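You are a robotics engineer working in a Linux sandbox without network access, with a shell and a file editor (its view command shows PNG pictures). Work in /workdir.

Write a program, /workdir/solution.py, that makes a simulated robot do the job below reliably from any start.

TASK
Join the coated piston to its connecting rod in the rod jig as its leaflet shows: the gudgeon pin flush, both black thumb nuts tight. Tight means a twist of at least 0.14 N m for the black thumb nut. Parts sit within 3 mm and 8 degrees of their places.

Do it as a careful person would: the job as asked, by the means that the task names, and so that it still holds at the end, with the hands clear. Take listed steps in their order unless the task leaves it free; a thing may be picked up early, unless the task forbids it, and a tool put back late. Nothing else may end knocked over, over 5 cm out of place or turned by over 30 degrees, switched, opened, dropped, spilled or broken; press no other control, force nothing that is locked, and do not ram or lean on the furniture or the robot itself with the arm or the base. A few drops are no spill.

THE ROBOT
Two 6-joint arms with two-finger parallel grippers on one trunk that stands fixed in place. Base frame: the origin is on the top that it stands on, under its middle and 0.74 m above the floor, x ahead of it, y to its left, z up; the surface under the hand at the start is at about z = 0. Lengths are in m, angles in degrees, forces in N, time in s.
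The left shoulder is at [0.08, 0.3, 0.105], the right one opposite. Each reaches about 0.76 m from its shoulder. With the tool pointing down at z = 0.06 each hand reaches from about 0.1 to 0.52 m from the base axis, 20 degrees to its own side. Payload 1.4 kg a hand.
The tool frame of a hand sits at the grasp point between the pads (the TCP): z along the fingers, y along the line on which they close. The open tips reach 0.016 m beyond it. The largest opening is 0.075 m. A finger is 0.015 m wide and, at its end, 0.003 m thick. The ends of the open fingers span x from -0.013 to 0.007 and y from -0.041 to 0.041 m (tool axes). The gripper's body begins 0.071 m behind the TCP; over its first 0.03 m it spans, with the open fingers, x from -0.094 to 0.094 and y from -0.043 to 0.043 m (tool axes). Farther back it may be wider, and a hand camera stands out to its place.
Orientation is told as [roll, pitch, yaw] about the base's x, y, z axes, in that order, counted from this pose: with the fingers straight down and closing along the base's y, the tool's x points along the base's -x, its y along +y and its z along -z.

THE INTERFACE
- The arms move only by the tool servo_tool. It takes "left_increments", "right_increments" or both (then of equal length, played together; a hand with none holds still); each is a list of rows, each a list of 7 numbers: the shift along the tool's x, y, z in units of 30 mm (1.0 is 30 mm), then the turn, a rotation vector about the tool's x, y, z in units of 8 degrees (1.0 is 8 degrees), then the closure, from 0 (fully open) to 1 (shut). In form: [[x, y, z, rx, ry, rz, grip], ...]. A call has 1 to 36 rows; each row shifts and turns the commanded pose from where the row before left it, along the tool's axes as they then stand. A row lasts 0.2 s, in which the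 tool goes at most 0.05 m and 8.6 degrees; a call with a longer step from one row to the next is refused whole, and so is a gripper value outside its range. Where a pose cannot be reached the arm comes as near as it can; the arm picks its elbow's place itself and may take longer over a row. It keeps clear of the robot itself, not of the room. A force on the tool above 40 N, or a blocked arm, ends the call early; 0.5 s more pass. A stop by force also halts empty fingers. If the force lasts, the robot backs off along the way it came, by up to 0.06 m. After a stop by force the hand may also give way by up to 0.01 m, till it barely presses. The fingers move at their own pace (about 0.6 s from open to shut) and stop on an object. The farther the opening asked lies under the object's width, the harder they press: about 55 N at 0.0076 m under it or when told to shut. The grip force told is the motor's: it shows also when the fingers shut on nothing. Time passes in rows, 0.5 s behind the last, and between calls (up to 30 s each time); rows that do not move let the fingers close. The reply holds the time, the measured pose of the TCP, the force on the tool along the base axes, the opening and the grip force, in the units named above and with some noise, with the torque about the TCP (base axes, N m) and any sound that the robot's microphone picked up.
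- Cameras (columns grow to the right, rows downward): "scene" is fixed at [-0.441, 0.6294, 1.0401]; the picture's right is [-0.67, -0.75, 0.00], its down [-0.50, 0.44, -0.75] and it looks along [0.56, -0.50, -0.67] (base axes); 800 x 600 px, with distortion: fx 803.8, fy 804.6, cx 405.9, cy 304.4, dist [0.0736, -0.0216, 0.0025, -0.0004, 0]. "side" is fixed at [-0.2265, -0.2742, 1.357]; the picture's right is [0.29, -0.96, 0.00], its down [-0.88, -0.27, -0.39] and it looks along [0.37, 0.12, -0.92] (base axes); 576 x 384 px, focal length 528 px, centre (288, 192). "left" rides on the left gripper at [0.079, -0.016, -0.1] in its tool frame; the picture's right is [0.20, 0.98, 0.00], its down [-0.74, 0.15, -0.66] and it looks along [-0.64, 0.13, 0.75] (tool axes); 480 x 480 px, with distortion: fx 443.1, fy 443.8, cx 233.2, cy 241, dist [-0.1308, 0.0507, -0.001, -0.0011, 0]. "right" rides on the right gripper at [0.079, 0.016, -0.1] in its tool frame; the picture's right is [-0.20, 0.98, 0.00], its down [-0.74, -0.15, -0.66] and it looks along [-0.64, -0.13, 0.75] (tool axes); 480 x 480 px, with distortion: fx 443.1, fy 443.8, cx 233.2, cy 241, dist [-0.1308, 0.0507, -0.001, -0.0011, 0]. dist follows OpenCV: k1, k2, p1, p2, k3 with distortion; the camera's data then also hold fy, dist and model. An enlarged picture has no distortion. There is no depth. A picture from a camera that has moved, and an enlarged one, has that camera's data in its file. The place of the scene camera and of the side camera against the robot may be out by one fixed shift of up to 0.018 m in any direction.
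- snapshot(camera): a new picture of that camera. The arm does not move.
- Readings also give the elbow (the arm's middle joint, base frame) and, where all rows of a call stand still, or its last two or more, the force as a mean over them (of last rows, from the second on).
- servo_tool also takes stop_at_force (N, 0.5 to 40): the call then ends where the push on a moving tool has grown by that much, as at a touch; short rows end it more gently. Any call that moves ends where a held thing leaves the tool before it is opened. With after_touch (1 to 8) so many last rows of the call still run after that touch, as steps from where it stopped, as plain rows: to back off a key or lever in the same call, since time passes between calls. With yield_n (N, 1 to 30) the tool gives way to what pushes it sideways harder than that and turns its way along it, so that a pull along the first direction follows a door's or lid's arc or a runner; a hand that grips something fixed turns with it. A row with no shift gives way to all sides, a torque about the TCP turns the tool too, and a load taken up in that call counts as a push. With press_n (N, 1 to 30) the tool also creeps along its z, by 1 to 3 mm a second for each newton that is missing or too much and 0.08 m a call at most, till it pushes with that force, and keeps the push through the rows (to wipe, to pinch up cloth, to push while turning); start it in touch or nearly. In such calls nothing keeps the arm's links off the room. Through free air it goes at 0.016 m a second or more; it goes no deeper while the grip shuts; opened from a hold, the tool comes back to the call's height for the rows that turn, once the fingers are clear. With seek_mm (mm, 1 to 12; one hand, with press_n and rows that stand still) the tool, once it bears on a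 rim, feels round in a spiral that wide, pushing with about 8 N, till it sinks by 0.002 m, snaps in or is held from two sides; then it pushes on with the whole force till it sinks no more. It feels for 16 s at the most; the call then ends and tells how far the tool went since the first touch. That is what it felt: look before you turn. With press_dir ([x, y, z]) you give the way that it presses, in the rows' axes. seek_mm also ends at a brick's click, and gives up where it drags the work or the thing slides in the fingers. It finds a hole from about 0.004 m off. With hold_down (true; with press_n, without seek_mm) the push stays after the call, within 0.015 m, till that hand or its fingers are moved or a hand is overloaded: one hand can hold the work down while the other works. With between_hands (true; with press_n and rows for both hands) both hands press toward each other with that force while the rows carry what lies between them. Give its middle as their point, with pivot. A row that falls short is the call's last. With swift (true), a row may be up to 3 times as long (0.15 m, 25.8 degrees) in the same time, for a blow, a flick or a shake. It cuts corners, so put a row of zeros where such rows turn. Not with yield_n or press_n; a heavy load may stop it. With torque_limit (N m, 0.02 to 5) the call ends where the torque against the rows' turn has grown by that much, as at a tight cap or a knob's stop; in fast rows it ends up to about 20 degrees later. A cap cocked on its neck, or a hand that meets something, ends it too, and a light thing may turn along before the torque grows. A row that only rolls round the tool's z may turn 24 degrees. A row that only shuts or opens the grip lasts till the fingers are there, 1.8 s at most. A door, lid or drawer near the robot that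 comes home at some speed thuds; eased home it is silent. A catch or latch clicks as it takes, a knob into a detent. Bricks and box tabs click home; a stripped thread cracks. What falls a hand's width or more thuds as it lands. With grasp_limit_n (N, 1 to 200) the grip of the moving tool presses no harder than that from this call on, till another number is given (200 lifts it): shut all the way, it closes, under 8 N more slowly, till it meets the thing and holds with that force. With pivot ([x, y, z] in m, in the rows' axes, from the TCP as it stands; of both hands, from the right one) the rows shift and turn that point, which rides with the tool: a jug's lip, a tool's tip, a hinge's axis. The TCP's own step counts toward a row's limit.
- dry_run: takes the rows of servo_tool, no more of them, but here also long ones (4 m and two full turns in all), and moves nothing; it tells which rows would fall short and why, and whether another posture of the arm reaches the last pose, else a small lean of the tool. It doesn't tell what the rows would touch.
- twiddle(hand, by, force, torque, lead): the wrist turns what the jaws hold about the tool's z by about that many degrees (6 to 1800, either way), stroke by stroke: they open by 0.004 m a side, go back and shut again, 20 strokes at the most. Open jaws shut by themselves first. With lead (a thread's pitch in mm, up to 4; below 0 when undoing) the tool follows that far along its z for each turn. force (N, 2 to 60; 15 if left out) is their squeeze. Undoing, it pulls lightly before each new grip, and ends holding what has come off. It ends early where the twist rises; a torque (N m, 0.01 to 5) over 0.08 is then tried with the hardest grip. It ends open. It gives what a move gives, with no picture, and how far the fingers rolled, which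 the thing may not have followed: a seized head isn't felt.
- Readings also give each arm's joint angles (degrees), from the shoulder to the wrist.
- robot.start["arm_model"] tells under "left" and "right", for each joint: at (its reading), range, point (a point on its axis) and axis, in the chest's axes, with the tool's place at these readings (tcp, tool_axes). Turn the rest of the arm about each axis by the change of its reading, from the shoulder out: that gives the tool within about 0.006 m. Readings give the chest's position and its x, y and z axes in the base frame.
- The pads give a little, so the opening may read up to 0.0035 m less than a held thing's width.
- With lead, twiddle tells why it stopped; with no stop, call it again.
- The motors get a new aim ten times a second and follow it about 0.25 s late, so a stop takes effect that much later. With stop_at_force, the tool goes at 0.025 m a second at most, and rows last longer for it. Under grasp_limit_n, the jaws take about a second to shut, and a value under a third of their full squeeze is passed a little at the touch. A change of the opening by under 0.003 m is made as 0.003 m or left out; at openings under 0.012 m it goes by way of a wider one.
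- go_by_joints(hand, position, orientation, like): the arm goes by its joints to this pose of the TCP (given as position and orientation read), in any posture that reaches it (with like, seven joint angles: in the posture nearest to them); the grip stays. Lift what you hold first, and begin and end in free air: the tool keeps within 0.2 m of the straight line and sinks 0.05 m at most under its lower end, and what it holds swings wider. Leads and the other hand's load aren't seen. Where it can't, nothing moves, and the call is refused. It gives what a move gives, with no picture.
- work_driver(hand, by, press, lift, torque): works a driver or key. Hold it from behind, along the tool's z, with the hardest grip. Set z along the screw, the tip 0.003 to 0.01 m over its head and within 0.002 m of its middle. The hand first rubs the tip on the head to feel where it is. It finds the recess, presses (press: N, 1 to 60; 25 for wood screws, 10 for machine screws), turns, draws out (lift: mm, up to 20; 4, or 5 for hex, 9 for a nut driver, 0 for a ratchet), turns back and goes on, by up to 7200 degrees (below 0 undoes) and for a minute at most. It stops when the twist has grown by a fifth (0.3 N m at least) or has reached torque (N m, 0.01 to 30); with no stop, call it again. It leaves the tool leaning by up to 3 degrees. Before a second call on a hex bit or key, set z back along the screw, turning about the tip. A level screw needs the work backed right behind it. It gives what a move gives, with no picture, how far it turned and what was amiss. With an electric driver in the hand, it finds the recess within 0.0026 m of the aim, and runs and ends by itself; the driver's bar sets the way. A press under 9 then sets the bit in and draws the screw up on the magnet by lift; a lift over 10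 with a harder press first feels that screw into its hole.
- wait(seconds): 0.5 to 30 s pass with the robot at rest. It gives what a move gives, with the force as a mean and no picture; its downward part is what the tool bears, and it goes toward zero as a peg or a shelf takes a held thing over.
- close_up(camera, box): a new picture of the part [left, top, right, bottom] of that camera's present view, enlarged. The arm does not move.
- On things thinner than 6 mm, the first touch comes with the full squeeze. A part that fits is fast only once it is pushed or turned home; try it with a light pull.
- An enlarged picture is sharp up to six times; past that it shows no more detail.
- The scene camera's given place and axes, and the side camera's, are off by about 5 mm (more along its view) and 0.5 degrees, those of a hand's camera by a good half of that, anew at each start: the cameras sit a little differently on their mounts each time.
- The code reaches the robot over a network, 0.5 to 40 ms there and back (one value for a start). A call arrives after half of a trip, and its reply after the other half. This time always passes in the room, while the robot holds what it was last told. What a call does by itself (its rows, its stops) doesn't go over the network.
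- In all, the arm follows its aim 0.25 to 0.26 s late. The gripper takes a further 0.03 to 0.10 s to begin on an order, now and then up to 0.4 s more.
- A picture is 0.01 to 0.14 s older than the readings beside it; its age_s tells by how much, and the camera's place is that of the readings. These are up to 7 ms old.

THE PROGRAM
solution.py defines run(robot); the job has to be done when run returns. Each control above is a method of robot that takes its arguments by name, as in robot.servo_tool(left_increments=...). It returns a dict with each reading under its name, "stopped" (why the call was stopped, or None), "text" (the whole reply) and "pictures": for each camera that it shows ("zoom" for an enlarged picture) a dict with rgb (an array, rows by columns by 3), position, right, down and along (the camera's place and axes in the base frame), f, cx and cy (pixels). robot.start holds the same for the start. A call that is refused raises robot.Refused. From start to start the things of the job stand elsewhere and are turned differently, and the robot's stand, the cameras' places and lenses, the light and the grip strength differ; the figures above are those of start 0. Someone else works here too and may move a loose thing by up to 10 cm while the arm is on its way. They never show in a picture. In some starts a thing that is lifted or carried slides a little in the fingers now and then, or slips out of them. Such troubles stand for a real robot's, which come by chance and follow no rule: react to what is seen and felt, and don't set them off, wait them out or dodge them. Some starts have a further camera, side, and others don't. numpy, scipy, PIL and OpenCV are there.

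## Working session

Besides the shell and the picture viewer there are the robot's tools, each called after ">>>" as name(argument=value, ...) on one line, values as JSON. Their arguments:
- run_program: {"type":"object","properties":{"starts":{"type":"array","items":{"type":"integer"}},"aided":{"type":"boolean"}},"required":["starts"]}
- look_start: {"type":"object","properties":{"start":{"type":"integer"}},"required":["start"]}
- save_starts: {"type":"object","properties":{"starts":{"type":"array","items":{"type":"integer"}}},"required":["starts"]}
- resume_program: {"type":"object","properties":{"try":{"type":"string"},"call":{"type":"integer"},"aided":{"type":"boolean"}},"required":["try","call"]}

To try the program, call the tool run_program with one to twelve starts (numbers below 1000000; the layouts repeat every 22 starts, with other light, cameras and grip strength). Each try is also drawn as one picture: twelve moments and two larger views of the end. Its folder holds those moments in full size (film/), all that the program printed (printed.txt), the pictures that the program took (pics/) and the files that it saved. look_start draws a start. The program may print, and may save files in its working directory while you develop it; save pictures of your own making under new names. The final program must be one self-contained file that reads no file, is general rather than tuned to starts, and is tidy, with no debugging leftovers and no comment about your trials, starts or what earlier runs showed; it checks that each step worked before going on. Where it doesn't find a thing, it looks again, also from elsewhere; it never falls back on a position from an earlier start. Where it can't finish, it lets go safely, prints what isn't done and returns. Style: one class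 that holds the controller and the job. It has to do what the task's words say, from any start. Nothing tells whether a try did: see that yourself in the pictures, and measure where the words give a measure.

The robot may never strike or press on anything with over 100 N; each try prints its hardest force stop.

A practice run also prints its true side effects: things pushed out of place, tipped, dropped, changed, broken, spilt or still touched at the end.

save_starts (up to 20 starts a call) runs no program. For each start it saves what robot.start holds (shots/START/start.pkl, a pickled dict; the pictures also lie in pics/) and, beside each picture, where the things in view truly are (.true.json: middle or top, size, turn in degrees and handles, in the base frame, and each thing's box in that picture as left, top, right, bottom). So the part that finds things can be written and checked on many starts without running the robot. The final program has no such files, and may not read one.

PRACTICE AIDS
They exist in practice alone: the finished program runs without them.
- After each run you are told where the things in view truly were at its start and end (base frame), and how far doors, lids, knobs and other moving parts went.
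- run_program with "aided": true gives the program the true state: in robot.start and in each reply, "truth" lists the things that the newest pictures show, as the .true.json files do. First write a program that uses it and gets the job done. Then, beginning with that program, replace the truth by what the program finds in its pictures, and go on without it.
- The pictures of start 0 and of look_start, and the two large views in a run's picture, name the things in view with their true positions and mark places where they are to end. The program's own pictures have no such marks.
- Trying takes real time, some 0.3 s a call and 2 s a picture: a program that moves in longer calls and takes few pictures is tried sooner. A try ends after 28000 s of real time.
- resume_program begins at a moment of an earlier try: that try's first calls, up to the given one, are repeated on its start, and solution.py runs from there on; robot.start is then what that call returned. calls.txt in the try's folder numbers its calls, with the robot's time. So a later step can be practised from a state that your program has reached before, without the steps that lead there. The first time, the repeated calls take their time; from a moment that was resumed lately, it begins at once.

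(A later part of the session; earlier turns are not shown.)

```bash
cd /workdir && cat src/f_move.py
```

```text
# ---------------------------------------------------------------- the job

class Trouble(Exception):
    """A step did not work."""


class PistonJob:
    def __init__(self, robot):
        self.robot = robot
        self.rng = np.random.default_rng(0)
        self.doubt = np.zeros((0, 0))
        self.arms = {hand: Record(slot=self.allot(ARM_DOUBT), errors=np.zeros(21), base=ARM_BASE[hand], command=None,
                                  grip=0.0, load=None, hold=None, misses=0, sag=np.zeros(6), sides=np.zeros(6),
                                  breaks=np.array([BREAKS, BREAKS]))
                     for hand in HANDS}
        self.jig, *self.parts = (Record(slot=self.allot([0] * 6), kind=kind, shape=shape, pose=None, place=None)
                                 for kind, shape in [('jig', JIG)] + [(kind, SHAPES[kind]) for kind in PARTS])
        self.jig.place = np.eye(4)
        for thing in [self.jig, *self.parts]:
            thing.biases = {hand: Record(slot=self.allot([1] * 6), value=np.zeros(6), sight=EZ, count=1) for hand in HANDS}
        self.placed = {'jig': self.jig}
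        self.room, self.wood, self.lenses = {}, {}, {}
        self.errand = None
        self.note(robot.start)
        for hand, arm in self.arms.items():
            arm.sighted = arm.read
            arm.given_mount = arm.mount = self.find_mount(hand)

    # ------------------------------------------------------------ readings and rows

    def note(self, reply):
        self.readings = reply
        for hand, arm in self.arms.items():
            arm.read = read_joints(reply, hand)
            arm.opening = reply[hand + '_grip_width']
            if arm.load:
                arm.load.pose = self.tool(hand) @ arm.hold
        return reply

    def joints(self, hand):
        return self.arms[hand].read + self.offsets(hand)

    def offsets(self, hand):
        arm = self.arms[hand]
        return arm.errors[OFFSETS] + arm.errors[PLAY] - BACKLASH * arm.sides

    def margin(self, hand, joints):
        return joint_margin(joints - self.offsets(hand))

    def tool(self, hand):
        return forward(self.arms[hand].base, self.joints(hand))

    def anchor(self, hand):
        """Makes sure that the commanded pose, from which rows count, is known."""
        arm = self.arms[hand]
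        if arm.command is None:
            aim = np.clip(arm.read + self.sag(hand, self.joints(hand)), JOINT_LOW, JOINT_HIGH)
            tool = forward(ARM_BASE[hand], aim)
            orientation = Rotation.from_matrix(tool[:3, :3] @ DOWN).as_euler('xyz', degrees=True)
            self.note(self.robot.go_by_joints(hand=hand, position=tool[:3, 3].tolist(), orientation=orientation.tolist(),
                                              like=list(self.readings[hand + '_joint angles'])))
            arm.command = aim

    def rows(self, hand, start, aims):
        tools = forward(ARM_BASE[hand], np.array([start, *aims]))
        steps = inverse(tools[:-1]) @ tools[1:]
        return [[*(step[:3, 3] / 0.03).tolist(), *(rotation_vector(step) / DEG / 8).tolist(), self.arms[hand].grip]
                for step in steps]

    def play(self, hand, aims, **options):
        """Sends the arm through joint aims, given as readings; tells whether it ran them all."""
        arm = self.arms[hand]
        self.anchor(hand)
        path = [arm.command]
        for aim in np.clip(aims, JOINT_LOW, JOINT_HIGH):
            step = np.abs(self.rows(hand, path[-1], [aim])[0][:6])
            count = int(max(np.linalg.norm(step[:3]) / 1.5, np.linalg.norm(step[3:]))) + 1
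            path += list(np.linspace(path[-1], aim, count + 1)[1:])
        for first in range(1, len(path), 36):
            aims = path[first:first + 36]
            reply = self.note(self.robot.servo_tool(**{hand + '_increments': self.rows(hand, arm.command, aims)}, **options))
            arm.command = aims[-1]
            if reply['stopped'] or any('out of reach' in key for key in reply):
                print('The %s arm was stopped: %s' % (hand, reply['stopped'] or 'out of reach'))
                arm.command = None
                return False
        return True

    def sag(self, hand, joints):
        """How much an arm's aims have to lie beyond where it is to rest: what its load needs and what has been learnt."""
        arm = self.arms[hand]
        if not arm.load:
            return arm.sag
        middle = carry(forward(arm.base, joints) @ arm.hold, arm.load.shape.middle)
        return arm.sag + KINDS[arm.load.kind].weight * joint_effects(arm.base, joints, middle)[2] / STIFFNESS

    def glide(self, hand, path, free=True, push=0, **options):
        """Follows a row of joint angles, leading each joint by its friction and a push; in free air it learns how they sag."""
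        arm, aims = self.arms[hand], []
        last = self.joints(hand)
        for joints in path:
            moving = np.abs(joints - last) > 0.08 * DEG
            arm.sides, last = np.where(moving, np.sign(joints - last), arm.sides), np.where(moving, joints, last)
            trailing = np.abs(path[-1] - last) > 0.08 * DEG
            rest = joints - self.offsets(hand) + self.sag(hand, joints)
            aims.append(rest + push + arm.sides * np.where(moving | trailing, LAG, PRELOAD))
        goal = path[-1] - self.offsets(hand)
        if not self.play(hand, [*aims, aims[-1], aims[-1], rest + arm.sides * PRELOAD], **options):
            return False
        learning = 0.4 * moving * (free | (BREAKS == 0) & (len(path) == 1) & ~np.any(push))
        arm.sag = np.clip(arm.sag + learning * np.clip(goal - arm.read, -DEG, DEG), -MOST_SAG, MOST_SAG)
        return True

    def pulse(self, hand, wanted):
        """Breaks some joints loose for one small step, and learns from it how large a pulse that takes."""
        arm = self.arms[hand]
        self.anchor(hand)
        before, sign, which = arm.read, np.sign(wanted), ((wanted < 0).astype(int), np.arange(6))
        rest = np.where(BREAKS, before + self.sag(hand, self.joints(hand)), arm.command)
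        done = self.play(hand, [rest + sign * arm.breaks[which] + wanted / PULSE_GAIN, rest + wanted / 2])
        moved = sign * (arm.read - before)
        least = np.where(moved < 0.04 * DEG, 0.1, -0.15) * BREAKS
        change = np.clip(0.5 * (np.abs(wanted) - moved) / PULSE_GAIN, least, 0.3 * BREAKS)
        arm.breaks[which] = np.clip(arm.breaks[which] + change * np.abs(sign), 0, 2.5 * BREAKS)
        return done

    def error(self, hand, goal, point, tolerance):
        """How far a point of the tool is from where a pose has it, in tolerances along and about the jig's axes."""
        return self.scales(tolerance) @ gap_at(point, self.tool(hand), goal)

    def scales(self, tolerance):
        return block_diag(*[self.jig.pose[:3, :3].T] * 2) / tolerance[:, None]

    def settle(self, hand, goal, point, tolerance, free=True, tries=20):
        """Brings the tool to a pose by pulses; tells whether it got there. It gives up where longer steps fall short."""
        arm, held_up = self.arms[hand], 0
        learnt = arm.breaks.copy(), arm.sag
        for _ in range(tries):
            gap, start = self.error(hand, goal, point, tolerance), self.joints(hand)
            if np.linalg.norm(gap) < 1 or held_up > 2 * free:
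                break
            wanted = steadiest_move(self.scales(tolerance) @ joint_effects(arm.base, start, point), gap)
            if np.abs(wanted).max() > DEG or np.abs(wanted[BREAKS == 0]).max() > 0.15 * DEG:
                wanted *= np.abs(wanted) > BREAKS / 3
                held_up += 3 * (not self.glide(hand, [start + wanted], free))
                held_up += np.abs(start + wanted - self.joints(hand)).max() > 0.8 * DEG
            else:
                held_up += 3 * (not self.pulse(hand, wanted * (BREAKS > 0)))
        there = np.linalg.norm(self.error(hand, goal, point, tolerance)) < 1
        if not there and (held_up > 2 or not free):
            arm.breaks, arm.sag = learnt
        return there

    def advance(self, hand, goal, point, tolerance, free, way, force):
        """Takes a short step along a way, with a force added if it sticks; tells whether the tool came on."""
        def left():
            return gap_at(point, self.tool(hand), goal)[:3] @ way

        enough = max(1.2 * MM, left() - MM)
        self.settle(hand, goal, point, tolerance, free, 16 if free else 8)
        if left() > enough and force:
            push = force * way @ joint_effects(self.arms[hand].base, self.joints(hand), point)[:3] / STIFFNESS
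            self.shift(hand, goal, 8 * MM, False, push)
        return left() < enough

    def straight(self, hand, goal, length):
        """Tool poses on the straight line to a goal, about a length apart."""
        start = self.tool(hand)
        twist = pose_twist(inverse(start) @ goal)
        count = int(np.linalg.norm(twist * FINE_WEIGHTS) / length) + 1
        return np.array([start @ twist_pose(twist * k / count) for k in range(1, count + 1)])

    def shift(self, hand, goal, length=4 * MM, free=True, push=0):
        """Glides on a straight line to a pose of the tool, about a length a row."""
        path = backward(self.arms[hand].base, self.straight(hand, goal, length))
        return (self.margin(hand, path) > -3).all() and self.glide(hand, path, free, push)

    def set_grip(self, hand, opening, **options):
        arm = self.arms[hand]
        self.anchor(hand)
        arm.grip = float(np.clip(1 - opening / WIDEST, 0, 1))
        self.play(hand, [arm.command] * 3, **options)

    # ------------------------------------------------------------ keeping clear

    def bodies(self, hand):
        arm = self.arms[hand]
        return arm_bodies(hand, arm.base, self.joints(hand), arm.opening)

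    def trunk(self):
        shift = np.mean([arm.errors[SHIFT] for arm in self.arms.values()], axis=0)
        return [(MAST, frame(shift))] + [(BASE_PLATE, arm.base) for arm in self.arms.values()]

    def things(self, *without):
        """The jig and the parts, as far as they have been found, as bodies."""
        return [(thing.shape, thing.pose) for thing in [self.jig, *self.parts]
                if thing.pose is not None and not any(thing is other for other in without)]

    def obstacles(self, hand, limit=0.03, without=None, others=None):
        """The distance field of what a hand has to keep from; others stand for the other arm."""
        near = [*self.room.values(), *self.trunk(), *self.things(self.arms[hand].load, without)]
        far = self.bodies(OTHER[hand]) if others is None else others
        return distance_field(np.r_[body_points(near, 2 * MM), body_points(far, 10 * MM)], limit)

    def clearance(self, hand, joints, obstacles, opening, close=False):
        """For each set of joint angles, how far the arm keeps from obstacles, the table and itself.

        Close to the work, the fingers are taken more exactly and may come nearer to the table, and the load is left out."""
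        arm = self.arms[hand]
        frames = link_frames(arm.base, np.nan_to_num(joints))
        bodies = hand_bodies(np.eye(4), opening) + [(CAMERA_BODY[hand], np.eye(4))]
        bodies += [(arm.load.shape, arm.hold)] if arm.load and not close else []
        hand_points = body_points(bodies, (14 - 5 * close) * MM)
        if close:
            tips = body_points(bodies[:2], 3 * MM)
            hand_points = np.r_[hand_points, tips[tips[:, 2] > -5 * MM]]
        points = np.concatenate([carry(frames[-1], hand_points)] + [carry(frames[k], LINK_POINTS[k]) for k in LINK_POINTS], axis=1)
        room = [obstacles(points).min(1), points[..., 2].min(1) + close * 2.5 * MM,
                np.linalg.norm(frames[4][:, :2, 3] - arm.base[:2, 3], axis=1) - 0.07]
        for link, length, radius in ((0, 0.14, 0.06), (1, 0.29, 0.055)):
            local = carry(inverse(frames[link]) @ frames[-1], body_points(bodies, 0.03))
            local[..., 2] -= np.clip(local[..., 2], 0, length)
            room.append(np.linalg.norm(local, axis=2).min(1) - radius)
        return np.min(room, axis=0)

    def route(self, hand, goal, margin):
        """A clear way through the air to some joint angles, as joint angles in short steps, or None."""
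        start, opening, obstacles = self.joints(hand), self.arms[hand].opening, self.obstacles(hand)
        ends = np.array([start, goal])
        tight = 0.8 * self.clearance(hand, ends, obstacles, opening) - MM

        def clear(joints):
            away = np.abs((joints[:, None] - ends) * LEVERS).sum(2)
            needed = np.minimum((tight + 0.1 * away).min(1), margin)
            return (self.clearance(hand, joints, obstacles, opening) >= needed)

        nodes, refused = ends, []
        for spread in (0, 8, 15, 25, 40):
            shares = self.rng.choice([0, 0, 0.25, 0.5, 0.75, 1, 1], (4 * spread, 1))
            lifts = self.rng.uniform(0, 1, (4 * spread, 6)) * [0, -1.5, -1, 1, 0, 0]
            new = start + shares * (goal - start) + spread * DEG * (lifts + self.rng.normal(0, 0.5, lifts.shape))
            new = new[self.margin(hand, new) > 2]
            nodes = np.r_[nodes, new[clear(new)]] if len(new) else nodes
            lengths = np.linalg.norm((nodes[:, None] - nodes) * LEVERS, axis=2) + 0.01
            for _ in range(60):
                for a, b in refused:
                    lengths[a, b] = lengths[b, a] = 0
                before = dijkstra(lengths, indices=1, return_predecessors=True)[1]
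                if before[0] < 0:
                    break
                legs, a = {}, 0
                while a != 1:
                    legs[a, before[a]] = joint_steps(nodes[a], nodes[before[a]], 0.02)
                    a = before[a]
                blocked = [leg for leg, steps in legs.items() if not clear(steps).all()]
                if not blocked:
                    return np.concatenate([joint_steps(nodes[a], nodes[b], 0.06) for a, b in legs])
                refused += blocked
        return None

    def travel(self, hand, goal):
        if np.abs(goal - self.joints(hand)).max() < 1.5 * DEG:
            return True
        for margin in (0.025, 0.025, 0.015, 0.008):
            path = self.route(hand, goal, margin)
            if path is not None and self.glide(hand, path):
                return True
        return False

    def viewpoints(self, hand, point, distances, elevations, count=1500, others=None):
        """Joint angles from which the hand's camera has a point in clear view, above the fingers."""
        arm = self.arms[hand]
        angles = np.c_[self.rng.uniform(-180, 180, count), 90 - self.rng.uniform(*elevations, count),
                       self.rng.uniform(-180, 180, count)]
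        cameras = np.tile(np.eye(4), (count, 1, 1))
        cameras[:, :3, :3] = Rotation.from_euler('ZYZ', angles, degrees=True).as_matrix() @ DOWN
        cameras[:, :3, 3] = point - cameras[:, :3, 2] * self.rng.uniform(*distances, (count, 1))
        joints = backward(arm.base, cameras @ turned(EX, -11) @ inverse(arm.mount))
        joints = joints[self.margin(hand, joints) > 5]
        return joints[self.clearance(hand, joints, self.obstacles(hand, others=others), arm.opening) > 0.025]
```

```bash
cd /workdir && cat src/g_look.py src/h_parts.py
```

```text
    # ------------------------------------------------------------ looking

    def find_mount(self, hand):
        """Where a hand's camera truly sits on the tool, from how it sees the fingers."""
        view, tool = make_view(self.robot.start['pictures'][hand]), read_tool(self.robot.start, hand)
        *fingers, palm = hand_bodies(tool, self.arms[hand].opening)
        fits = [fit([view], fingers, [palm], view.pose, spread([3, 3, 5], 0.12), (22, 14, 8, 5, 3, 3),
                    view.pose @ frame((0, 0, depth)) @ inverse(view.pose), 4) for depth in (-0.004, 0, 0.004)]
        return inverse(max(fits, key=lambda each: each.score).move @ tool) @ view.pose

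    def picture(self, camera, around=None, size=None):
        """A view from a camera, whole or enlarged to a size round a point."""
        self.loosen()
        if around is None:
            view = make_view(self.robot.snapshot(camera=camera)['pictures'][camera])
            self.wood.setdefault(camera, wood_hue(view))
            self.lenses[camera] = Record(camera=camera, pose=view.pose, focal=view.focal, centre=view.centre, size=view.size)
        else:
            whole = self.lenses[camera]
            self.place_view(whole)
            half = np.clip(size * pixels_per_metre(whole, around) / 2, whole.size[0] / 12, whole.size[1] / 2 - 1)
            middle = np.clip(project(whole, around), half, whole.size - 1 - half)
            box = np.r_[middle - half, middle + half].round().astype(int).tolist()
            view = make_view(self.robot.close_up(camera=camera, box=box)['pictures']['zoom'])
        view.camera = camera
        self.place_view(view)
        return view

    def place_view(self, view):
        """Gives a new view its camera's true pose, as far as it is known, and what of the robot may hide things."""
        view.screens = self.trunk() + [(shape, pose) for hand in HANDS for shape, pose in self.bodies(hand)
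                                       if shape is not CAMERA_BODY.get(view.camera)]
        if view.camera in HANDS:
            view.pose = self.tool(view.camera) @ self.arms[view.camera].mount

    # ------------------------------------------------------------ one Kalman filter for the arms, cameras and parts

    def allot(self, spreads):
        """Makes room in the covariance for some further errors."""
        start = len(self.doubt)
        self.doubt = block_diag(self.doubt, np.diag(np.square(spreads)))
        return slice(start, len(self.doubt))

    def tool_effects(self, hand, point):
        """How a point of a hand moves and turns for each of the errors."""
        arm, effects = self.arms[hand], np.zeros((6, len(self.doubt)))
        joints = joint_effects(arm.base, self.joints(hand), point)
        effects[:, arm.slot] = np.c_[joints, joints, np.eye(6, 3), np.zeros((6, 6))]
        return effects

    def camera_effects(self, hand, point):
        effects = self.tool_effects(hand, point)
        effects[:, self.arms[hand].slot][:, MOUNT] = twist_effects(self.tool(hand), point)
        return effects

    def thing_effects(self, thing, point):
        effects = np.zeros((6, len(self.doubt)))
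        for hand, arm in self.arms.items():
            if arm.load is thing:
                effects = self.tool_effects(hand, point)
        effects[:, thing.slot] = twist_effects(thing.pose, point)
        return effects

    def fade(self, slot, kept, spreads):
        """Forgets a share of what was learnt about some errors, which have these spreads when nothing is known."""
        self.doubt[:, slot] *= kept
        self.doubt[slot] = (self.doubt[slot].T * kept).T
        self.doubt[slot, slot] += np.diag((1 - kept ** 2) * np.square(spreads))

    def loosen(self):
        """Forgets what was learnt about the joints' play, as far as they have moved since."""
        for arm in self.arms.values():
            moved, kept = np.abs(arm.read - arm.sighted), np.ones(len(ARM_DOUBT))
            if moved.max() > 0.1 * DEG:
                kept[PLAY] = np.exp(-(moved + 0.3 * moved.max()) / (6 * DEG) - 0.02)
                self.fade(arm.slot, kept, ARM_DOUBT)
                arm.errors, arm.sighted = arm.errors * kept, arm.read
        self.note(self.readings)

    def jostle(self, part, kept):
        """Allows for a part that is in place having moved within its play."""
        place = self.jig.pose @ part.place
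        part.pose = place @ twist_pose(kept * pose_twist(inverse(place) @ part.pose))
        self.fade(part.slot, kept, KINDS[part.kind].play)

    def unsettle(self, part, millimetres, degrees, axes=None, anew=False):
        """Allows for a part having moved by about so much, along and about some axes through its middle."""
        middle = carry(part.pose, part.shape.middle)
        moves = np.linalg.solve(twist_effects(part.pose, middle), twist_effects(frame(middle, axes), middle))
        moves = moves * spread(millimetres, degrees)
        if anew:
            self.doubt[part.slot] = self.doubt[:, part.slot] = 0
        self.doubt[part.slot, part.slot] += moves @ moves.T

    def correct(self, change):
        for part in self.parts:
            if part.pose is not None:
                part.pose = part.pose @ twist_pose(change[part.slot])
        for thing, hand in product([self.jig, *self.parts], HANDS):
            thing.biases[hand].value += change[thing.biases[hand].slot]
        for hand, arm in self.arms.items():
            arm.errors = arm.errors + change[arm.slot]
            arm.base = frame(arm.errors[SHIFT]) @ ARM_BASE[hand]
            arm.mount = twist_pose(arm.errors[MOUNT]) @ arm.given_mount
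            if arm.load:
                arm.hold = arm.hold @ twist_pose(change[arm.load.slot])
        self.note(self.readings)

    def sight(self, view, thing):
        """Fits a thing to a view and learns from it; tells whether it was there, or None if it could not show.

        A fit has a bias that stays while the thing is seen from the same side. A part that is not yet in place and
        not quite where it should be is taken to have slid, if it fits well nearby."""
        middle, screens = carry(thing.pose, thing.shape.middle), self.things(thing)
        count = len(visible_edges(view, [(thing.shape, thing.pose)], screens, 4)[0])
        if count < max(25, 0.25 * min(pixels_per_metre(view, middle) * thing.shape.radius, 200)):
            return None
        bias, sight = thing.biases[view.camera], unit(view.pose[:3, 3] - middle) @ thing.pose[:3, :3]
        kept = np.exp(-angle_between(sight, bias.sight) / 20 - abs(np.log(count / bias.count)) - 0.005)
        self.fade(bias.slot, kept, np.ones(6))
        bias.value, bias.sight, bias.count = kept * bias.value, sight, count
        effects = self.thing_effects(thing, middle) - self.camera_effects(view.camera, middle)
        slack = np.sqrt(np.diag(effects @ self.doubt @ effects.T))
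        effects[:, bias.slot] = root = square_root(blur(view, [(thing.shape, thing.pose)], screens, middle, spread(3, 3)))

        def seeming():
            return frame(middle) @ twist_pose(root @ bias.value) @ frame(-middle) @ thing.pose

        prior = effects @ self.doubt @ effects.T
        result = locate(view, thing.shape, seeming(), screens, prior, np.minimum(slack, np.sqrt(np.diag(prior))), self.rng)
        if thing.place is None and (result.score < LEAST_SCORE or result.twist @ np.linalg.solve(prior, result.twist) > 25):
            wider = prior + np.diag(spread(3, 3) ** 2)
            other = locate(view, thing.shape, seeming(), screens, wider, np.sqrt(np.diag(wider)), self.rng)
            if other.score > max(LEAST_SCORE, result.score + 0.03):
                self.unsettle(thing, 3, 3)
                prior, result = wider, other
        if result.score < LEAST_SCORE - 0.04:
            return False
        seen = inverse(view.pose) @ result.move @ seeming()
        for _ in range(3):
            self.correct(self.doubt @ effects.T @ np.linalg.solve(prior, gap_at(middle, seeming(), view.pose @ seen)))
            self.place_view(view)
        gain = self.doubt @ effects.T @ np.linalg.inv(prior)
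        self.doubt = self.doubt - gain @ (prior - result.covariance) @ gain.T
        return True

    def look(self, camera, things, point, size):
        """Enlarges what lies round a point and sights the jig and some things in it; tells how that went for each."""
        view = self.picture(camera, point, size)
        self.sight(view, self.jig)
        return [self.sight(view, thing) for thing in things]

    # ------------------------------------------------------------ finding the jig and what stands round it

    def jig_in(self, view):
        """The pose of the jig in a view from afar, or None."""
        bench = silhouette(view, [(mesh(block(150, 480, -400, 150, 0, 100)), np.eye(4))]) & ~silhouette(view, view.screens)
        green = colour_maps(view, self.wood[view.camera])['green']
        poses = [frame(spot * [1, 1, 0]) @ turned(EZ, yaw)
                 for spot in blob_spots(view, green * bench, 0.05, 0.055, 4) for yaw in range(-30, 31, 10)]
        fits = search(view, JIG, poses, [], FLAT, 0.05)
        if not fits or fits[0].score < LEAST_SCORE or fits[0].count < 120:
            return None
        return frame(ray_at_height(view, project(view, fits[0].pose[:3, 3]), 0)) @ turned(EZ, rotation_vector(fits[0].pose)[2] / DEG)

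    def find_jig(self):
        for swing in (25, 0, -35):
            for hand, side in zip(HANDS, (1, -1)):
                self.travel(hand, PARKED + [side * swing * DEG, 0, 0, 0, 0, 0])
            for camera in sorted(self.robot.start['pictures'], key=lambda camera: camera in HANDS):
                view = self.picture(camera)
                self.jig.pose = self.jig_in(view)
                if self.jig.pose is not None:
                    self.room.update(furniture=(FURNITURE, self.jig.pose), leaflet=(LEAFLET_ZONE, self.jig.pose))
                    return view
        raise Trouble('the jig was not found')

    def find_leaflet(self, view):
        """Narrows the zone that the arms keep out of down to the leaflet itself, if the view shows it."""
        poses = [self.jig.pose @ frame((0.2, y, 0)) @ turned(EZ, yaw) for y in (-0.1, 0, 0.1) for yaw in range(-8, 9, 2)]
        white = colour_maps(view, self.wood[view.camera])['white']
        covered = silhouette(view, view.screens, 4)
        fits = search(view, LEAFLET, poses, [], FLAT * [1, 1, 0.1, 0.2, 0.2, 1], 0.06, 6)
        matches = [colour_match(view, white, LEAFLET, each.pose, covered) for each in fits]
        scores = [each.score * np.sqrt(shown) * (inside - around) for each, (shown, inside, around) in zip(fits, matches)]
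        best = fits[np.argmax(scores)]
        if max(scores) > 0.2 and abs(best.pose[2, 3]) < 0.03:
            self.room['leaflet'] = (LEAFLET, lowered(view, LEAFLET, best.pose))

    def find_tray(self, view):
        usual = self.jig.pose @ frame((-0.082, -0.205, 0))
        if 'tray' not in self.room and len(visible_edges(view, [(TRAY, usual)], [], 4)[0]) > 150:
            best = search(view, TRAY, [usual @ turned(EZ, yaw) for yaw in range(-6, 7, 3)], [], FLAT, 0.04)[0]
            if best.score > 0.5:
                self.room['tray'] = (TRAY, lowered(view, TRAY, best.pose))

    def park(self, hand):
        return self.travel(hand, PARKED)

    def calibrating_views(self, hand, count=5):
        """Looks at the jig from postures as unlike each other as may be, view by view."""
        options = self.viewpoints(hand, carry(self.jig.pose, JIG.middle), (0.24, 0.4), (35, 90), 5000)
        tried, good = [], 0
        while good < count and len(tried) < 3 * count and len(options):
            if good:
                choice = np.argmax(np.linalg.norm(options[:, None] - tried, axis=2).min(1))
            else:
                choice = np.argmin(np.linalg.norm(options - np.median(options, axis=0), axis=1))
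            tried.append(options[choice])
            options = np.delete(options, choice, axis=0)
            if self.travel(hand, tried[-1]):
                view = self.picture(hand)
                if self.sight(view, self.jig):
                    good += 1
                    if good > 1:
                        yield view
        if good < 3:
            raise Trouble('the %s hand could not see the jig' % hand)

    def cells_shown(self, view, cells, screens):
        """Tells for each spot of the table whether a view shows it, and all round it, sharply enough."""
        points = (cells[:, None] + [[0.03, 0, 0.01], [-0.03, 0, 0.01], [0, 0.03, 0.01], [0, -0.03, 0.01]]).reshape(-1, 3)
        seen = carry(inverse(view.pose), points)
        spots = pixels(view, seen)
        shown = ((spots > 0) & (spots < view.size)).all(1) & (np.linalg.norm(seen, axis=1) < 0.5)
        shown &= unit(view.pose[:3, 3] - points)[:, 2] > 0.6
        shown[shown] = ~hidden(view, seen[shown], front_triangles(view, screens + [(POSTS, self.jig.pose)]))
        return shown.reshape(-1, 4).all(1)

    def scanning_views(self, hand, cells):
        """Takes views from above, one by one, till the hand has seen what it can of some spots of the table."""
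        arm = self.arms[hand]
        options = np.concatenate([self.viewpoints(hand, cell, (0.25, 0.42), (50, 90), 300)[:10]
                                  for cell in cells[::len(cells) // 25 + 1]] + [np.zeros((0, 6))])
        lens, shown = Record(**vars(self.lenses[hand])), np.zeros((len(options), len(cells)), bool)
        for k, tool in enumerate(forward(arm.base, options)):
            lens.pose = tool @ arm.mount
            shown[k] = self.cells_shown(lens, cells, hand_bodies(tool, arm.opening))
        while shown.any():
            choice = np.argmax(shown.sum(1))
            shown[choice] = False
            if self.travel(hand, options[choice]):
                view = self.picture(hand)
                self.sight(view, self.jig)
                shown &= ~self.cells_shown(view, cells, view.screens)
                yield view

    def table_cells(self):
        cells = carry(self.jig.pose, [(x, y, 0) for x in np.arange(-0.23, 0.2, 0.035) for y in np.arange(-0.32, 0.32, 0.035)])
        for centre in (ARM_BASE['left'], ARM_BASE['right'], np.eye(4)):
            cells = cells[np.linalg.norm(cells - centre[:3, 3], axis=1) > 0.1]
        return cells[cells[:, 0] > 0.06]

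    # ------------------------------------------------------------ finding the parts

    def prepare(self, view):
        """Adds to a view its colours, and marks the pixels that show known things."""
        view.screens = view.screens + [(POSTS, self.jig.pose)] + self.things(self.jig)
        view.colours = colour_maps(view, self.wood[view.camera])
        view.known = silhouette(view, view.screens + [self.room['furniture'], self.room['leaflet']], 3)
        plate = silhouette(view, [(JIG, self.jig.pose)], 2) & ~view.known
        if plate.any():
            lines, scale = np.zeros(plate.shape, np.uint8), pixels_per_metre(view, self.jig.pose[:3, 3])
            for spot in project(view, visible_edges(view, [(JIG, self.jig.pose)], [], 2)[0]):
                cv2.circle(lines, spot.round().astype(int), int(2 * MM * scale) + 1, 1, -1)
            differs = standing_out(view, scale) * (lines == 0)
            for colour in ('grey', 'black', 'white'):
                view.colours[colour][plate] *= differs[plate]
        for likeness in view.colours.values():
            likeness *= ~view.known

    def floors(self, shape, pose):
        """The heights that a part can rest on where it is: the table's, and the plate's or the tray's if it is over them."""
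        floors = [0.0]
        for (support, place), height in (((JIG, self.jig.pose), PLATE), (self.room.get('tray', (TRAY, None)), TRAY_HEIGHT)):
            if place is not None:
                over = np.abs(carry(inverse(place) @ pose, shape.points)[:, :2]) < support.points[:, :2].max(0) + 3 * MM
                floors += [height * MM] * int(over.all(1).any())
        return floors

    def found(self, part, view, pose):
        """Takes a fitted pose for a loose part, slid along the line of sight onto what it rests on."""
        floors, lowest = self.floors(part.shape, pose), carry(pose, part.shape.points)[:, 2].min()
        part.pose = lowered(view, part.shape, pose, min(floors, key=lambda floor: abs(floor - lowest)))
        self.unsettle(part, [4, 4, 0.7 if len(floors) == 1 else 3], [4, 4, 5], anew=True)

    def missing(self):
        return [part for part in self.parts if part.pose is None]

    def candidates(self, view, kind, rests):
        """Fits of a kind of part at those spots of the work area where a view shows its colour."""
        shape, fits = SHAPES[kind], []
        likeness = view.colours[KINDS[kind].colour] * silhouette(view, [(WORK_AREA, self.jig.pose)])
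        for spot in blob_spots(view, likeness, shape.radius, shape.radius / 2, 5):
            fits.append(part_fit(view, kind, lying_poses(kind, rests, spot), 0.7 * shape.radius, 2))
        return sorted((each for each in fits if each.shown > 0.6 and each.score > 0.3 and each.merit > 0.22),
                      key=lambda each: -each.merit)

    def identify(self, camera, part, rests, pose):
        """Enlarges a supposed part; tells whether it is that one."""
        middle = carry(pose, part.shape.middle)
        view = self.picture(camera, middle, 2 * part.shape.radius + 0.03)
        self.prepare(view)
        best = part_fit(view, part.kind, [pose] + lying_poses(part.kind, rests, middle), 0.012, 4)
        if best.score < LEAST_SCORE or best.shown < 0.7 or best.colour < max(0.3, best.around + 0.25):
            return False
        for kind in {other.kind for other in self.missing() if other.shape.radius > part.shape.radius}:
            rival = part_fit(view, kind, lying_poses(kind, KINDS[kind].rests, middle), 0.025, 3)
            if rival.score > LEAST_SCORE and rival.colour > 0.3 and rival.merit > 0.8 * best.merit:
                if np.linalg.norm(carry(rival.pose, SHAPES[kind].middle) - middle) < 0.6 * SHAPES[kind].radius:
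                    return False
        self.found(part, view, best.pose)
        return True

    def examine(self, view, thorough=False):
        """Finds those missing parts that a new view shows."""
        self.find_tray(view)
        self.prepare(view)
        for part in self.missing():
            rests = KINDS[part.kind].rests + KINDS[part.kind].rare * thorough
            if any(self.identify(view.camera, part, rests, each.pose) for each in self.candidates(view, part.kind, rests)[:2]):
                self.place_view(view)
                self.prepare(view)

    def scan(self, hand, cells, thorough):
        """Looks for the missing parts at some spots of the table; gives the spots that were not seen."""
        if self.missing() and len(cells):
            for view in self.scanning_views(hand, cells):
                cells = cells[~self.cells_shown(view, cells, view.screens)]
                self.examine(view, thorough)
                if not self.missing():
                    break
        return cells

    def survey(self):
        """Finds the jig, learns both arms' errors from it and finds the parts."""
        self.find_leaflet(self.find_jig())
        self.room['unseen'] = (WORK_AREA, self.jig.pose)
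        cells = self.table_cells()
        for hand in HANDS:
            for view in self.calibrating_views(hand):
                cells = cells[~self.cells_shown(view, cells, view.screens)]
                self.examine(view)
            near = cells[:, 1] > (0.05 if hand == 'left' else -1)
            cells = np.r_[cells[~near], self.scan(hand, cells[near], False)]
            self.park(hand)
        self.recover()

    def recover(self, spot=None):
        """Looks for the missing parts, in any turn that they can lie in: round a spot first, then all over the table."""
        self.room['unseen'] = (WORK_AREA, self.jig.pose)
        everywhere = self.table_cells()
        near = [] if spot is None else everywhere[np.linalg.norm((everywhere - spot)[:, :2], axis=1) < 0.125]
        for cells in (near, everywhere):
            for hand in HANDS if len(near) and spot[1] > 0.05 else HANDS[::-1]:
                if self.missing() and len(cells):
                    cells = self.scan(hand, cells, True)
                    self.park(hand)
        del self.room['unseen']
```

```bash
cd /workdir && cat src/a_geom.py src/b_arm.py src/b_models.py
```

```text
from functools import cache
from itertools import chain, islice, product
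from types import SimpleNamespace as Record

import cv2
import numpy as np
from scipy.linalg import block_diag
from scipy.ndimage import maximum_filter
from scipy.sparse.csgraph import dijkstra
from scipy.spatial import ConvexHull, cKDTree
from scipy.spatial.transform import Rotation

MM = 1e-3
DEG = np.pi / 180
EX, EY, EZ = np.eye(3)
DOWN = np.diag([-1.0, 1.0, -1.0])
FINE_WEIGHTS = np.array([1, 1, 1, 0.03, 0.03, 0.03])


# ---------------------------------------------------------------- poses

def rotation(vector):
    return cv2.Rodrigues(np.asarray(vector, float))[0]


def rotation_vector(matrix):
    return Rotation.from_matrix(matrix[:3, :3]).as_rotvec()


def frame(position=(0, 0, 0), axes=None):
    pose = np.eye(4)
    pose[:3, 3] = position
    if axes is not None:
        pose[:3, :3] = axes
    return pose


def turned(axis, degrees):
    return frame(axes=rotation(np.asarray(axis) * degrees * DEG))


def inverse(pose):
    return np.linalg.inv(pose)


def carry(pose, points):
    if pose.ndim == 2:
        return np.asarray(points) @ pose[:3, :3].T + pose[:3, 3]
    return points @ pose[..., :3, :3].swapaxes(-1, -2) + pose[..., None, :3, 3]


def twist_pose(twist):
    return frame(twist[:3], rotation(twist[3:]))


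def pose_twist(pose):
    return np.r_[pose[:3, 3], rotation_vector(pose)]


def spread(millimetres, degrees):
    return np.r_[np.ones(3) * millimetres * MM, np.ones(3) * degrees * DEG]


def twist_effects(pose, point):
    """How a point moves and turns in the room for a twist in the axes of a pose."""
    axes = pose[:3, :3].T
    return np.r_[np.c_[axes, 0 * axes], np.c_[np.cross(axes, point - pose[:3, 3]), axes]].T


def gap_at(point, pose, goal):
    """The shift of a point, and the turn, that take a pose to a goal."""
    return pose_twist(frame(-point) @ goal @ inverse(pose) @ frame(point))


def square_root(covariance):
    scale = np.outer(FINE_WEIGHTS, FINE_WEIGHTS)
    values, vectors = np.linalg.eigh(covariance * scale)
    return (vectors * np.sqrt(values)) @ vectors.T / FINE_WEIGHTS[:, None]


def axes_along(z):
    x = unit(np.cross(np.eye(3)[np.argmin(np.abs(z))], z))
    return np.c_[x, np.cross(unit(z), x), unit(z)]


def unit(vectors):
    return vectors / (np.linalg.norm(vectors, axis=-1, keepdims=True) + 1e-15)


def angle_between(a, b):
    return np.degrees(np.arccos(np.clip(unit(a) @ unit(b), -1, 1)))


# ---------------------------------------------------------------- meshes (dimensions in mm)

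def triangulate(polygon):
    """Cuts a simple polygon into triangles, ear by ear."""
    def area(a, b, c):
        return (b[0] - a[0]) * (c[1] - a[1]) - (b[1] - a[1]) * (c[0] - a[0])

    left, triangles = list(range(len(polygon))), []
    sign = np.sign(sum(area(polygon[0], polygon[i - 1], polygon[i]) for i in left))
    while len(left) > 2:
        for i in range(len(left)):
            corner = [left[i - 2], left[i - 1], left[i]]
            a, b, c = (polygon[k] for k in corner)
            others = (polygon[k] for k in left if k not in corner)
            if sign * area(a, b, c) > 1e-9 and not any(
                    min(sign * area(a, b, p), sign * area(b, c, p), sign * area(c, a, p)) > -1e-9 for p in others):
                break
        triangles.append(corner)
        left.remove(corner[1])
    return triangles


def sweep(sections, outline=None):
    """A solid through a row of cross-sections: capped if their outline is given, else a ring."""
    m, n = sections.shape[:2]
    faces = []
    for i, j in product(range(m if outline is None else m - 1), range(n)):
        a, b, c, d = i * n + j, i * n + (j + 1) % n, (i + 1) % m * n + (j + 1) % n, (i + 1) % m * n + j
        faces += [[a, b, c], [a, c, d]]
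    if outline is not None:
        for a, b, c in triangulate(outline):
            faces += [[c, b, a], [k + (m - 1) * n for k in (a, b, c)]]
    return sections.reshape(-1, 3) * MM, np.array(faces)


def prism(outline, start, end, axis='y'):
    """Draws an outline along an axis; the outline is given in the two other coordinates."""
    sections = [np.insert(np.array(outline, float), 'xyz'.index(axis), at, axis=1) for at in (start, end)]
    return sweep(np.array(sections), outline)


def block(x0, x1, y0, y1, z0, z1):
    return prism([(x0, z0), (x1, z0), (x1, z1), (x0, z1)], y0, y1)


def lathe(profile, axis='z', at=(0, 0, 0), arc=None, sides=32):
    """Turns a (radius, length) profile about an axis, all round or over an arc in degrees."""
    radius, length = np.array(profile, float).T
    angles = np.linspace(*arc, sides // 2 + 1) if arc else np.arange(sides) * 360 / sides
    sections = [np.insert(np.outer(radius, [np.cos(a), np.sin(a)]), 'xyz'.index(axis), length, axis=1)
                for a in angles * DEG]
    return sweep(np.array(sections) + at, profile if arc else None)


def tube(inner, outer, start, end, **where):
    return lathe([(inner, start), (outer, start), (outer, end), (inner, end)], **where)


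def hull(points):
    points = np.array(points, float) * MM
    faces = ConvexHull(points).simplices
    a, b, c = points[faces].transpose(1, 0, 2)
    inward = np.sum(np.cross(b - a, c - a) * (a - points.mean(0)), axis=1) < 0
    faces[inward] = faces[inward, ::-1]
    return points, faces


def mesh(*solids, gloss=1.0):
    """Joins solids and lists the edges that can show in a picture: creases and possible outlines.

    Gloss tells how many times less sure than usual these edges are, where the surface mirrors what lies round it."""
    points, faces = np.zeros((0, 3)), np.zeros((0, 3), int)
    for solid_points, solid_faces in solids:
        if np.linalg.det(solid_points[solid_faces]).sum() < 0:
            solid_faces = solid_faces[:, ::-1]
        points, faces = np.r_[points, solid_points], np.r_[faces, solid_faces + len(points)]
    a, b, c = points[faces].transpose(1, 0, 2)
    normals = np.cross(b - a, c - a)
    areas = np.linalg.norm(normals, axis=1) / 2
    faces, normals, areas = faces[areas > 1e-12], unit(normals[areas > 1e-12]), areas[areas > 1e-12]
    ends = np.sort(np.stack([faces, np.roll(faces, -1, axis=1)], axis=2).reshape(-1, 2), axis=1)
    order = np.lexsort(ends.T)
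    shared = np.flatnonzero((ends[order[1:]] == ends[order[:-1]]).all(1))
    edges, sides = ends[order[shared]], np.c_[order[shared], order[shared + 1]] // 3
    bend = np.sum(normals[sides[:, 0]] * normals[sides[:, 1]], axis=1)
    keep = bend < np.cos(1 * DEG)
    low, high = points.min(0), points.max(0)
    return Record(gloss=gloss, points=points, faces=faces, normals=normals, areas=areas, edges=edges[keep], sides=sides[keep],
                  crease=bend[keep] < np.cos(32 * DEG), middle=(low + high) / 2, clouds={},
                  radius=np.linalg.norm(points - (low + high) / 2, axis=1).max())


def surface_points(shape, spacing):
    """Points spread over a mesh, about a spacing apart, with its corners."""
    rng = np.random.default_rng(0)
    count = int(6 * shape.areas.sum() / spacing ** 2)
    chosen = shape.faces[rng.choice(len(shape.faces), count, p=shape.areas / shape.areas.sum())]
    points = np.r_[shape.points, np.einsum('ij,ijk->ik', rng.dirichlet([1, 1, 1], count), shape.points[chosen])]
    return points[np.unique(np.round(points / spacing), axis=0, return_index=True)[1]]


# ---------------------------------------------------------------- the arms

HANDS = ('left', 'right')
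OTHER = {'left': 'right', 'right': 'left'}
WIDEST = 0.075
ARM_BASE = {'left': frame((0.06, 0.3, 0)), 'right': frame((0.06, -0.3, 0))}
SHOULDER, UPPER_ARM, FOREARM, WRIST = np.array([[20, 0, 105], [0, 0, 264], [245, 0, 60], [74, 0, 0]]) * MM
FLANGE_TO_TOOL = frame((166.3 * MM, 0, -44 * MM), rotation(90 * DEG * EY))
JOINT_AXES = (2, 1, 1, 1, 2, 0)
JOINT_LOW = np.array([-147, -87, -87, -88, -87, -117]) * DEG
JOINT_HIGH = np.array([147, 117, 84, 88, 87, 117]) * DEG
LEVERS = np.array([0.35, 0.4, 0.35, 0.25, 0.18, 0.13])

# The joints' friction: how far they trail when they move, how large a pulse breaks them loose (the first and the last
# rebound from pulses), how much of the excess they then go and how unevenly. The first joint has some backlash, which
# a slight push keeps on one side.
LAG = np.array([0.4, 1.05, 1.0, 0.7, 0.6, 0.55]) * DEG
BREAKS = np.array([0, 1.45, 1.3, 0.9, 0.7, 0]) * DEG
PULSE_GAIN = 0.45
JUMPS = np.array([0.25, 0.17, 0.17, 0.12, 0.06, 0.4]) * DEG
BACKLASH = np.array([0.15, 0, 0, 0, 0, 0]) * DEG
PRELOAD = np.array([0.2, 0, 0, 0, 0, 0]) * DEG
MOST_SAG = np.array([0.9, 1, 1.2, 1.5, 1, 1]) * DEG
STIFFNESS = np.array([80, 80, 80, 12, 12, 12])
JOINT_SETS = np.array(list(product((0, 1), repeat=6)))[1:]

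BACK_OFF, LIFT, PICK_GAP, RELEASE_GAP = np.array([45, 40, 5, 3]) * MM

# What sightings teach about an arm: its joints' offsets and their play, its base's shift and its camera's mount.
OFFSETS, PLAY, SHIFT, MOUNT = slice(0, 6), slice(6, 12), slice(12, 15), slice(15, 21)
ARM_DOUBT = np.r_[np.array([2, 1, 1, 4, 1.5, 1.5]) * DEG, [0.25 * DEG] * 6, 0.02, 0.02, 0.001, [0.4 * MM] * 3, [0.3 * DEG] * 3]
PARKED = np.array([0, -15, -5, 80, 0, 0]) * DEG


def link_frames(base, joints):
    """The frames of the six links and of the tool, for any array of joint angles."""
    joints = np.asarray(joints)
    pose, frames = base, []
    for k, origin in enumerate((np.zeros(3), SHOULDER, UPPER_ARM, FOREARM, WRIST, np.zeros(3))):
        step = np.tile(frame(origin), joints.shape[:-1] + (1, 1))
        a, b = (JOINT_AXES[k] + 1) % 3, (JOINT_AXES[k] + 2) % 3
        step[..., a, a] = step[..., b, b] = np.cos(joints[..., k])
        step[..., b, a] = np.sin(joints[..., k])
        step[..., a, b] = -step[..., b, a]
        pose = pose @ step
        frames.append(pose)
    return frames + [pose @ FLANGE_TO_TOOL]


def forward(base, joints):
    return link_frames(base, joints)[-1]


def backward(base, tools):
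    """The joint angles, elbow up, for any array of tool poses; not numbers where out of reach."""
    flange = inverse(base) @ tools @ inverse(FLANGE_TO_TOOL)
    x, y, z = np.moveaxis(flange[..., :3, 3], -1, 0)
    turn = np.arctan2(y, x)
    cos, sin = np.cos(turn)[..., None], np.sin(turn)[..., None]
    ahead = cos * flange[..., 0, :3] + sin * flange[..., 1, :3]
    aside = cos * flange[..., 1, :3] - sin * flange[..., 0, :3]
    pitch = np.arctan2(-flange[..., 2, 0], ahead[..., 0])
    out = np.hypot(x, y) - SHOULDER[0] - WRIST[0] * np.cos(pitch)
    up = z - SHOULDER[2] + WRIST[0] * np.sin(pitch)
    upper, fore, span = UPPER_ARM[2], np.linalg.norm(FOREARM), np.hypot(out, up)
    with np.errstate(invalid='ignore'):
        shoulder = np.arctan2(out, up) - np.arccos((span ** 2 + upper ** 2 - fore ** 2) / (2 * span * upper))
    slope = np.arctan2(upper * np.cos(shoulder) - up, out - upper * np.sin(shoulder))
    slope += np.arctan2(FOREARM[2], FOREARM[0])
    return np.stack([turn, shoulder, slope - shoulder, pitch - slope, np.arcsin(np.clip(aside[..., 0], -1, 1)),
                     np.arctan2(-aside[..., 2], aside[..., 1])], axis=-1)


def joint_margin(joints):
    """Degrees to the nearest end of a joint's range; a stretched elbow counts as one."""
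    margins = np.minimum(joints - JOINT_LOW, JOINT_HIGH - joints) / DEG
    return np.nan_to_num(np.minimum(margins.min(-1), joints[..., 2] / DEG + 60), nan=-99)


def joint_effects(base, joints, point):
    """How a point of the hand moves and turns for each joint: a column of six for each."""
    frames = link_frames(base, joints)
    axes = np.array([frames[k][:3, JOINT_AXES[k]] for k in range(6)])
    return np.c_[np.cross(axes, point - np.array([each[:3, 3] for each in frames[:6]])), axes].T


def read_tool(readings, hand):
    axes = Rotation.from_euler('xyz', readings[hand + '_orientation'], degrees=True).as_matrix()
    return frame(readings[hand + '_position'], axes @ DOWN)


def read_joints(readings, hand):
    """The joint angles that agree best with their own rounded readings and with those of the tool's pose."""
    side = 1 if hand == 'right' else -1
    joints = (np.delete(readings[hand + '_joint angles'], 2) - [0, 0, 90, 0, 90, 0]) * [side, 1, 1, 1, -side, side] * DEG
    tool, noise = forward(ARM_BASE[hand], joints), spread(0.1, 0.04)
    effects = joint_effects(ARM_BASE[hand], joints, tool[:3, 3]) / noise[:, None]
    gap = gap_at(tool[:3, 3], tool, read_tool(readings, hand)) / noise
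    return joints + np.linalg.solve(effects.T @ effects + np.eye(6) / (0.032 * DEG) ** 2, effects.T @ gap)


def steadiest_move(effects, gap):
    """The move that closes a gap, given in tolerances, with those joints whose jumps disturb it least."""
    options = effects * JOINT_SETS[:, None]
    normal = options.swapaxes(1, 2) @ options + np.eye(6) / (4 * DEG) ** 2
    moves = np.linalg.solve(normal, options.swapaxes(1, 2) @ gap[:, None])
    left = np.linalg.norm(gap - (options @ moves)[..., 0], axis=1)
    noise = JOINT_SETS * (JUMPS + 0.25 * np.abs(moves[..., 0])) * np.linalg.norm(effects, axis=0)
    return moves[np.argmin(np.sum(noise ** 2, axis=1) + left ** 2 + 100 * np.maximum(left - 0.7, 0)), :, 0]


def backed(tools, length):
    """Tool poses drawn back: straight up, unless they lean far."""
    moved = np.array(tools)
    moved[..., :3, 3] += length * np.where(tools[..., 2:3, 2] < -0.89, EZ, -tools[..., :3, 2])
    return moved


def joint_steps(start, goal, length):
    """Joint angles from start to goal, in steps that move the hand by about a length."""
    count = int(np.abs((goal - start) * LEVERS).sum() / length) + 1
    return np.linspace(start, goal, count + 1)[1:]


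# z, back x, front x, inner y, outer y at the back, outer y at the front, in the tool's axes
FINGER = [(15.3, -6.4, 4.2, 0.0, 3.0, 3.0), (2.3, -20.1, 4.9, 0.5, 3.9, 4.9), (-12.9, -32.3, 5.6, 1.1, 5.5, 6.9),
          (-38.0, -52.5, 6.7, 2.0, 12.8, 16.0), (-56.8, -70.0, 7.6, 2.7, 23.8, 23.8),
          (-63.9, -88.0, 7.9, 2.9, 23.8, 23.8)]


def finger(side):
    sections = [[(back, side * inner, z), (front, side * inner, z), (front, side * front_y, z), (back, side * back_y, z)]
                for z, back, front, inner, back_y, front_y in FINGER]
    return mesh(sweep(np.array(sections), [(0, 0), (1, 0), (1, 1), (0, 1)]))


FINGERS = {side: finger(side) for side in (-1, 1)}
PALM = mesh(block(-94, 6, -42, 42, -84, -64), block(-94, -40, -25, 25, -102, -84))
CAMERA_BODY = {hand: mesh(block(68, 101, side * 16 - 15, side * 16 + 15, -122, -89), block(-15, 70, -12, 12, -130, -108))
               for hand, side in zip(HANDS, (-1, 1))}
LINKS = [mesh(tube(0, 42, 0, 70, sides=12), block(-25, 55, -45, 45, 70, 140)),
         mesh(block(-30, 30, -42, 42, -30, 295)),
         mesh(prism([(-35, -30), (25, -35), (85, 35), (275, 35), (275, 88), (35, 88), (-35, 20)], -40, 40)),
         mesh(block(-30, 106, -33, 33, -33, 33), block(42, 106, -33, 33, 33, 85)),
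         mesh(tube(0, 31, -30, 84, axis='x', sides=12))]


def hand_bodies(tool, opening):
    return [(FINGERS[side], tool @ frame((0, side * opening / 2, 0))) for side in (-1, 1)] + [(PALM, tool)]


def arm_bodies(hand, base, joints, opening):
    frames = link_frames(base, joints)
    return list(zip(LINKS, frames)) + [(CAMERA_BODY[hand], frames[-1])] + hand_bodies(frames[-1], opening)


MAST = mesh(tube(0, 52, 0, 65, sides=16), tube(0, 40, 65, 130, sides=12),
            hull([(x - 0.35 * z, y, z + 100) for x in (-25, 25) for y in (-25, 25) for z in (0, 600)]))
BASE_PLATE = mesh(block(-37, 37, -100, 100, 0, 5))
LINK_POINTS = {k: surface_points(LINKS[k], 30 * MM) for k in (1, 2, 3, 4)}
LINK_POINTS[1] = LINK_POINTS[1][LINK_POINTS[1][:, 2] > 0.06]


def cloud(shape, spacing):
    if spacing not in shape.clouds:
        shape.clouds[spacing] = surface_points(shape, spacing)
    return shape.clouds[spacing]


def body_points(bodies, spacing):
    """Surface points of (mesh, pose) bodies; large meshes get them farther apart."""
    return np.concatenate([carry(pose, cloud(shape, spacing if shape.radius < 0.11 else max(spacing, 12 * MM)))
                           for shape, pose in bodies])


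def distance_field(points, limit):
    """A function that tells how far any points are from the nearest of these, up to a limit."""
    tree, low = cKDTree(points, balanced_tree=False), points.min(0) - 2.5 * limit
    near = np.zeros((np.ptp(points, axis=0) / limit).astype(int) + 6, bool)
    near[tuple(((points - low) / limit).astype(int).T)] = True
    near = maximum_filter(near, 3)

    def distances(others):
        cells = np.moveaxis(((others - low) / limit).astype(int), -1, 0)
        close, found = near.ravel()[np.ravel_multi_index(cells, near.shape, mode='clip')], np.full(others.shape[:-1], limit)
        found[close] = np.minimum(tree.query(others[close], distance_upper_bound=limit)[0], limit)
        return found

    return distances
```

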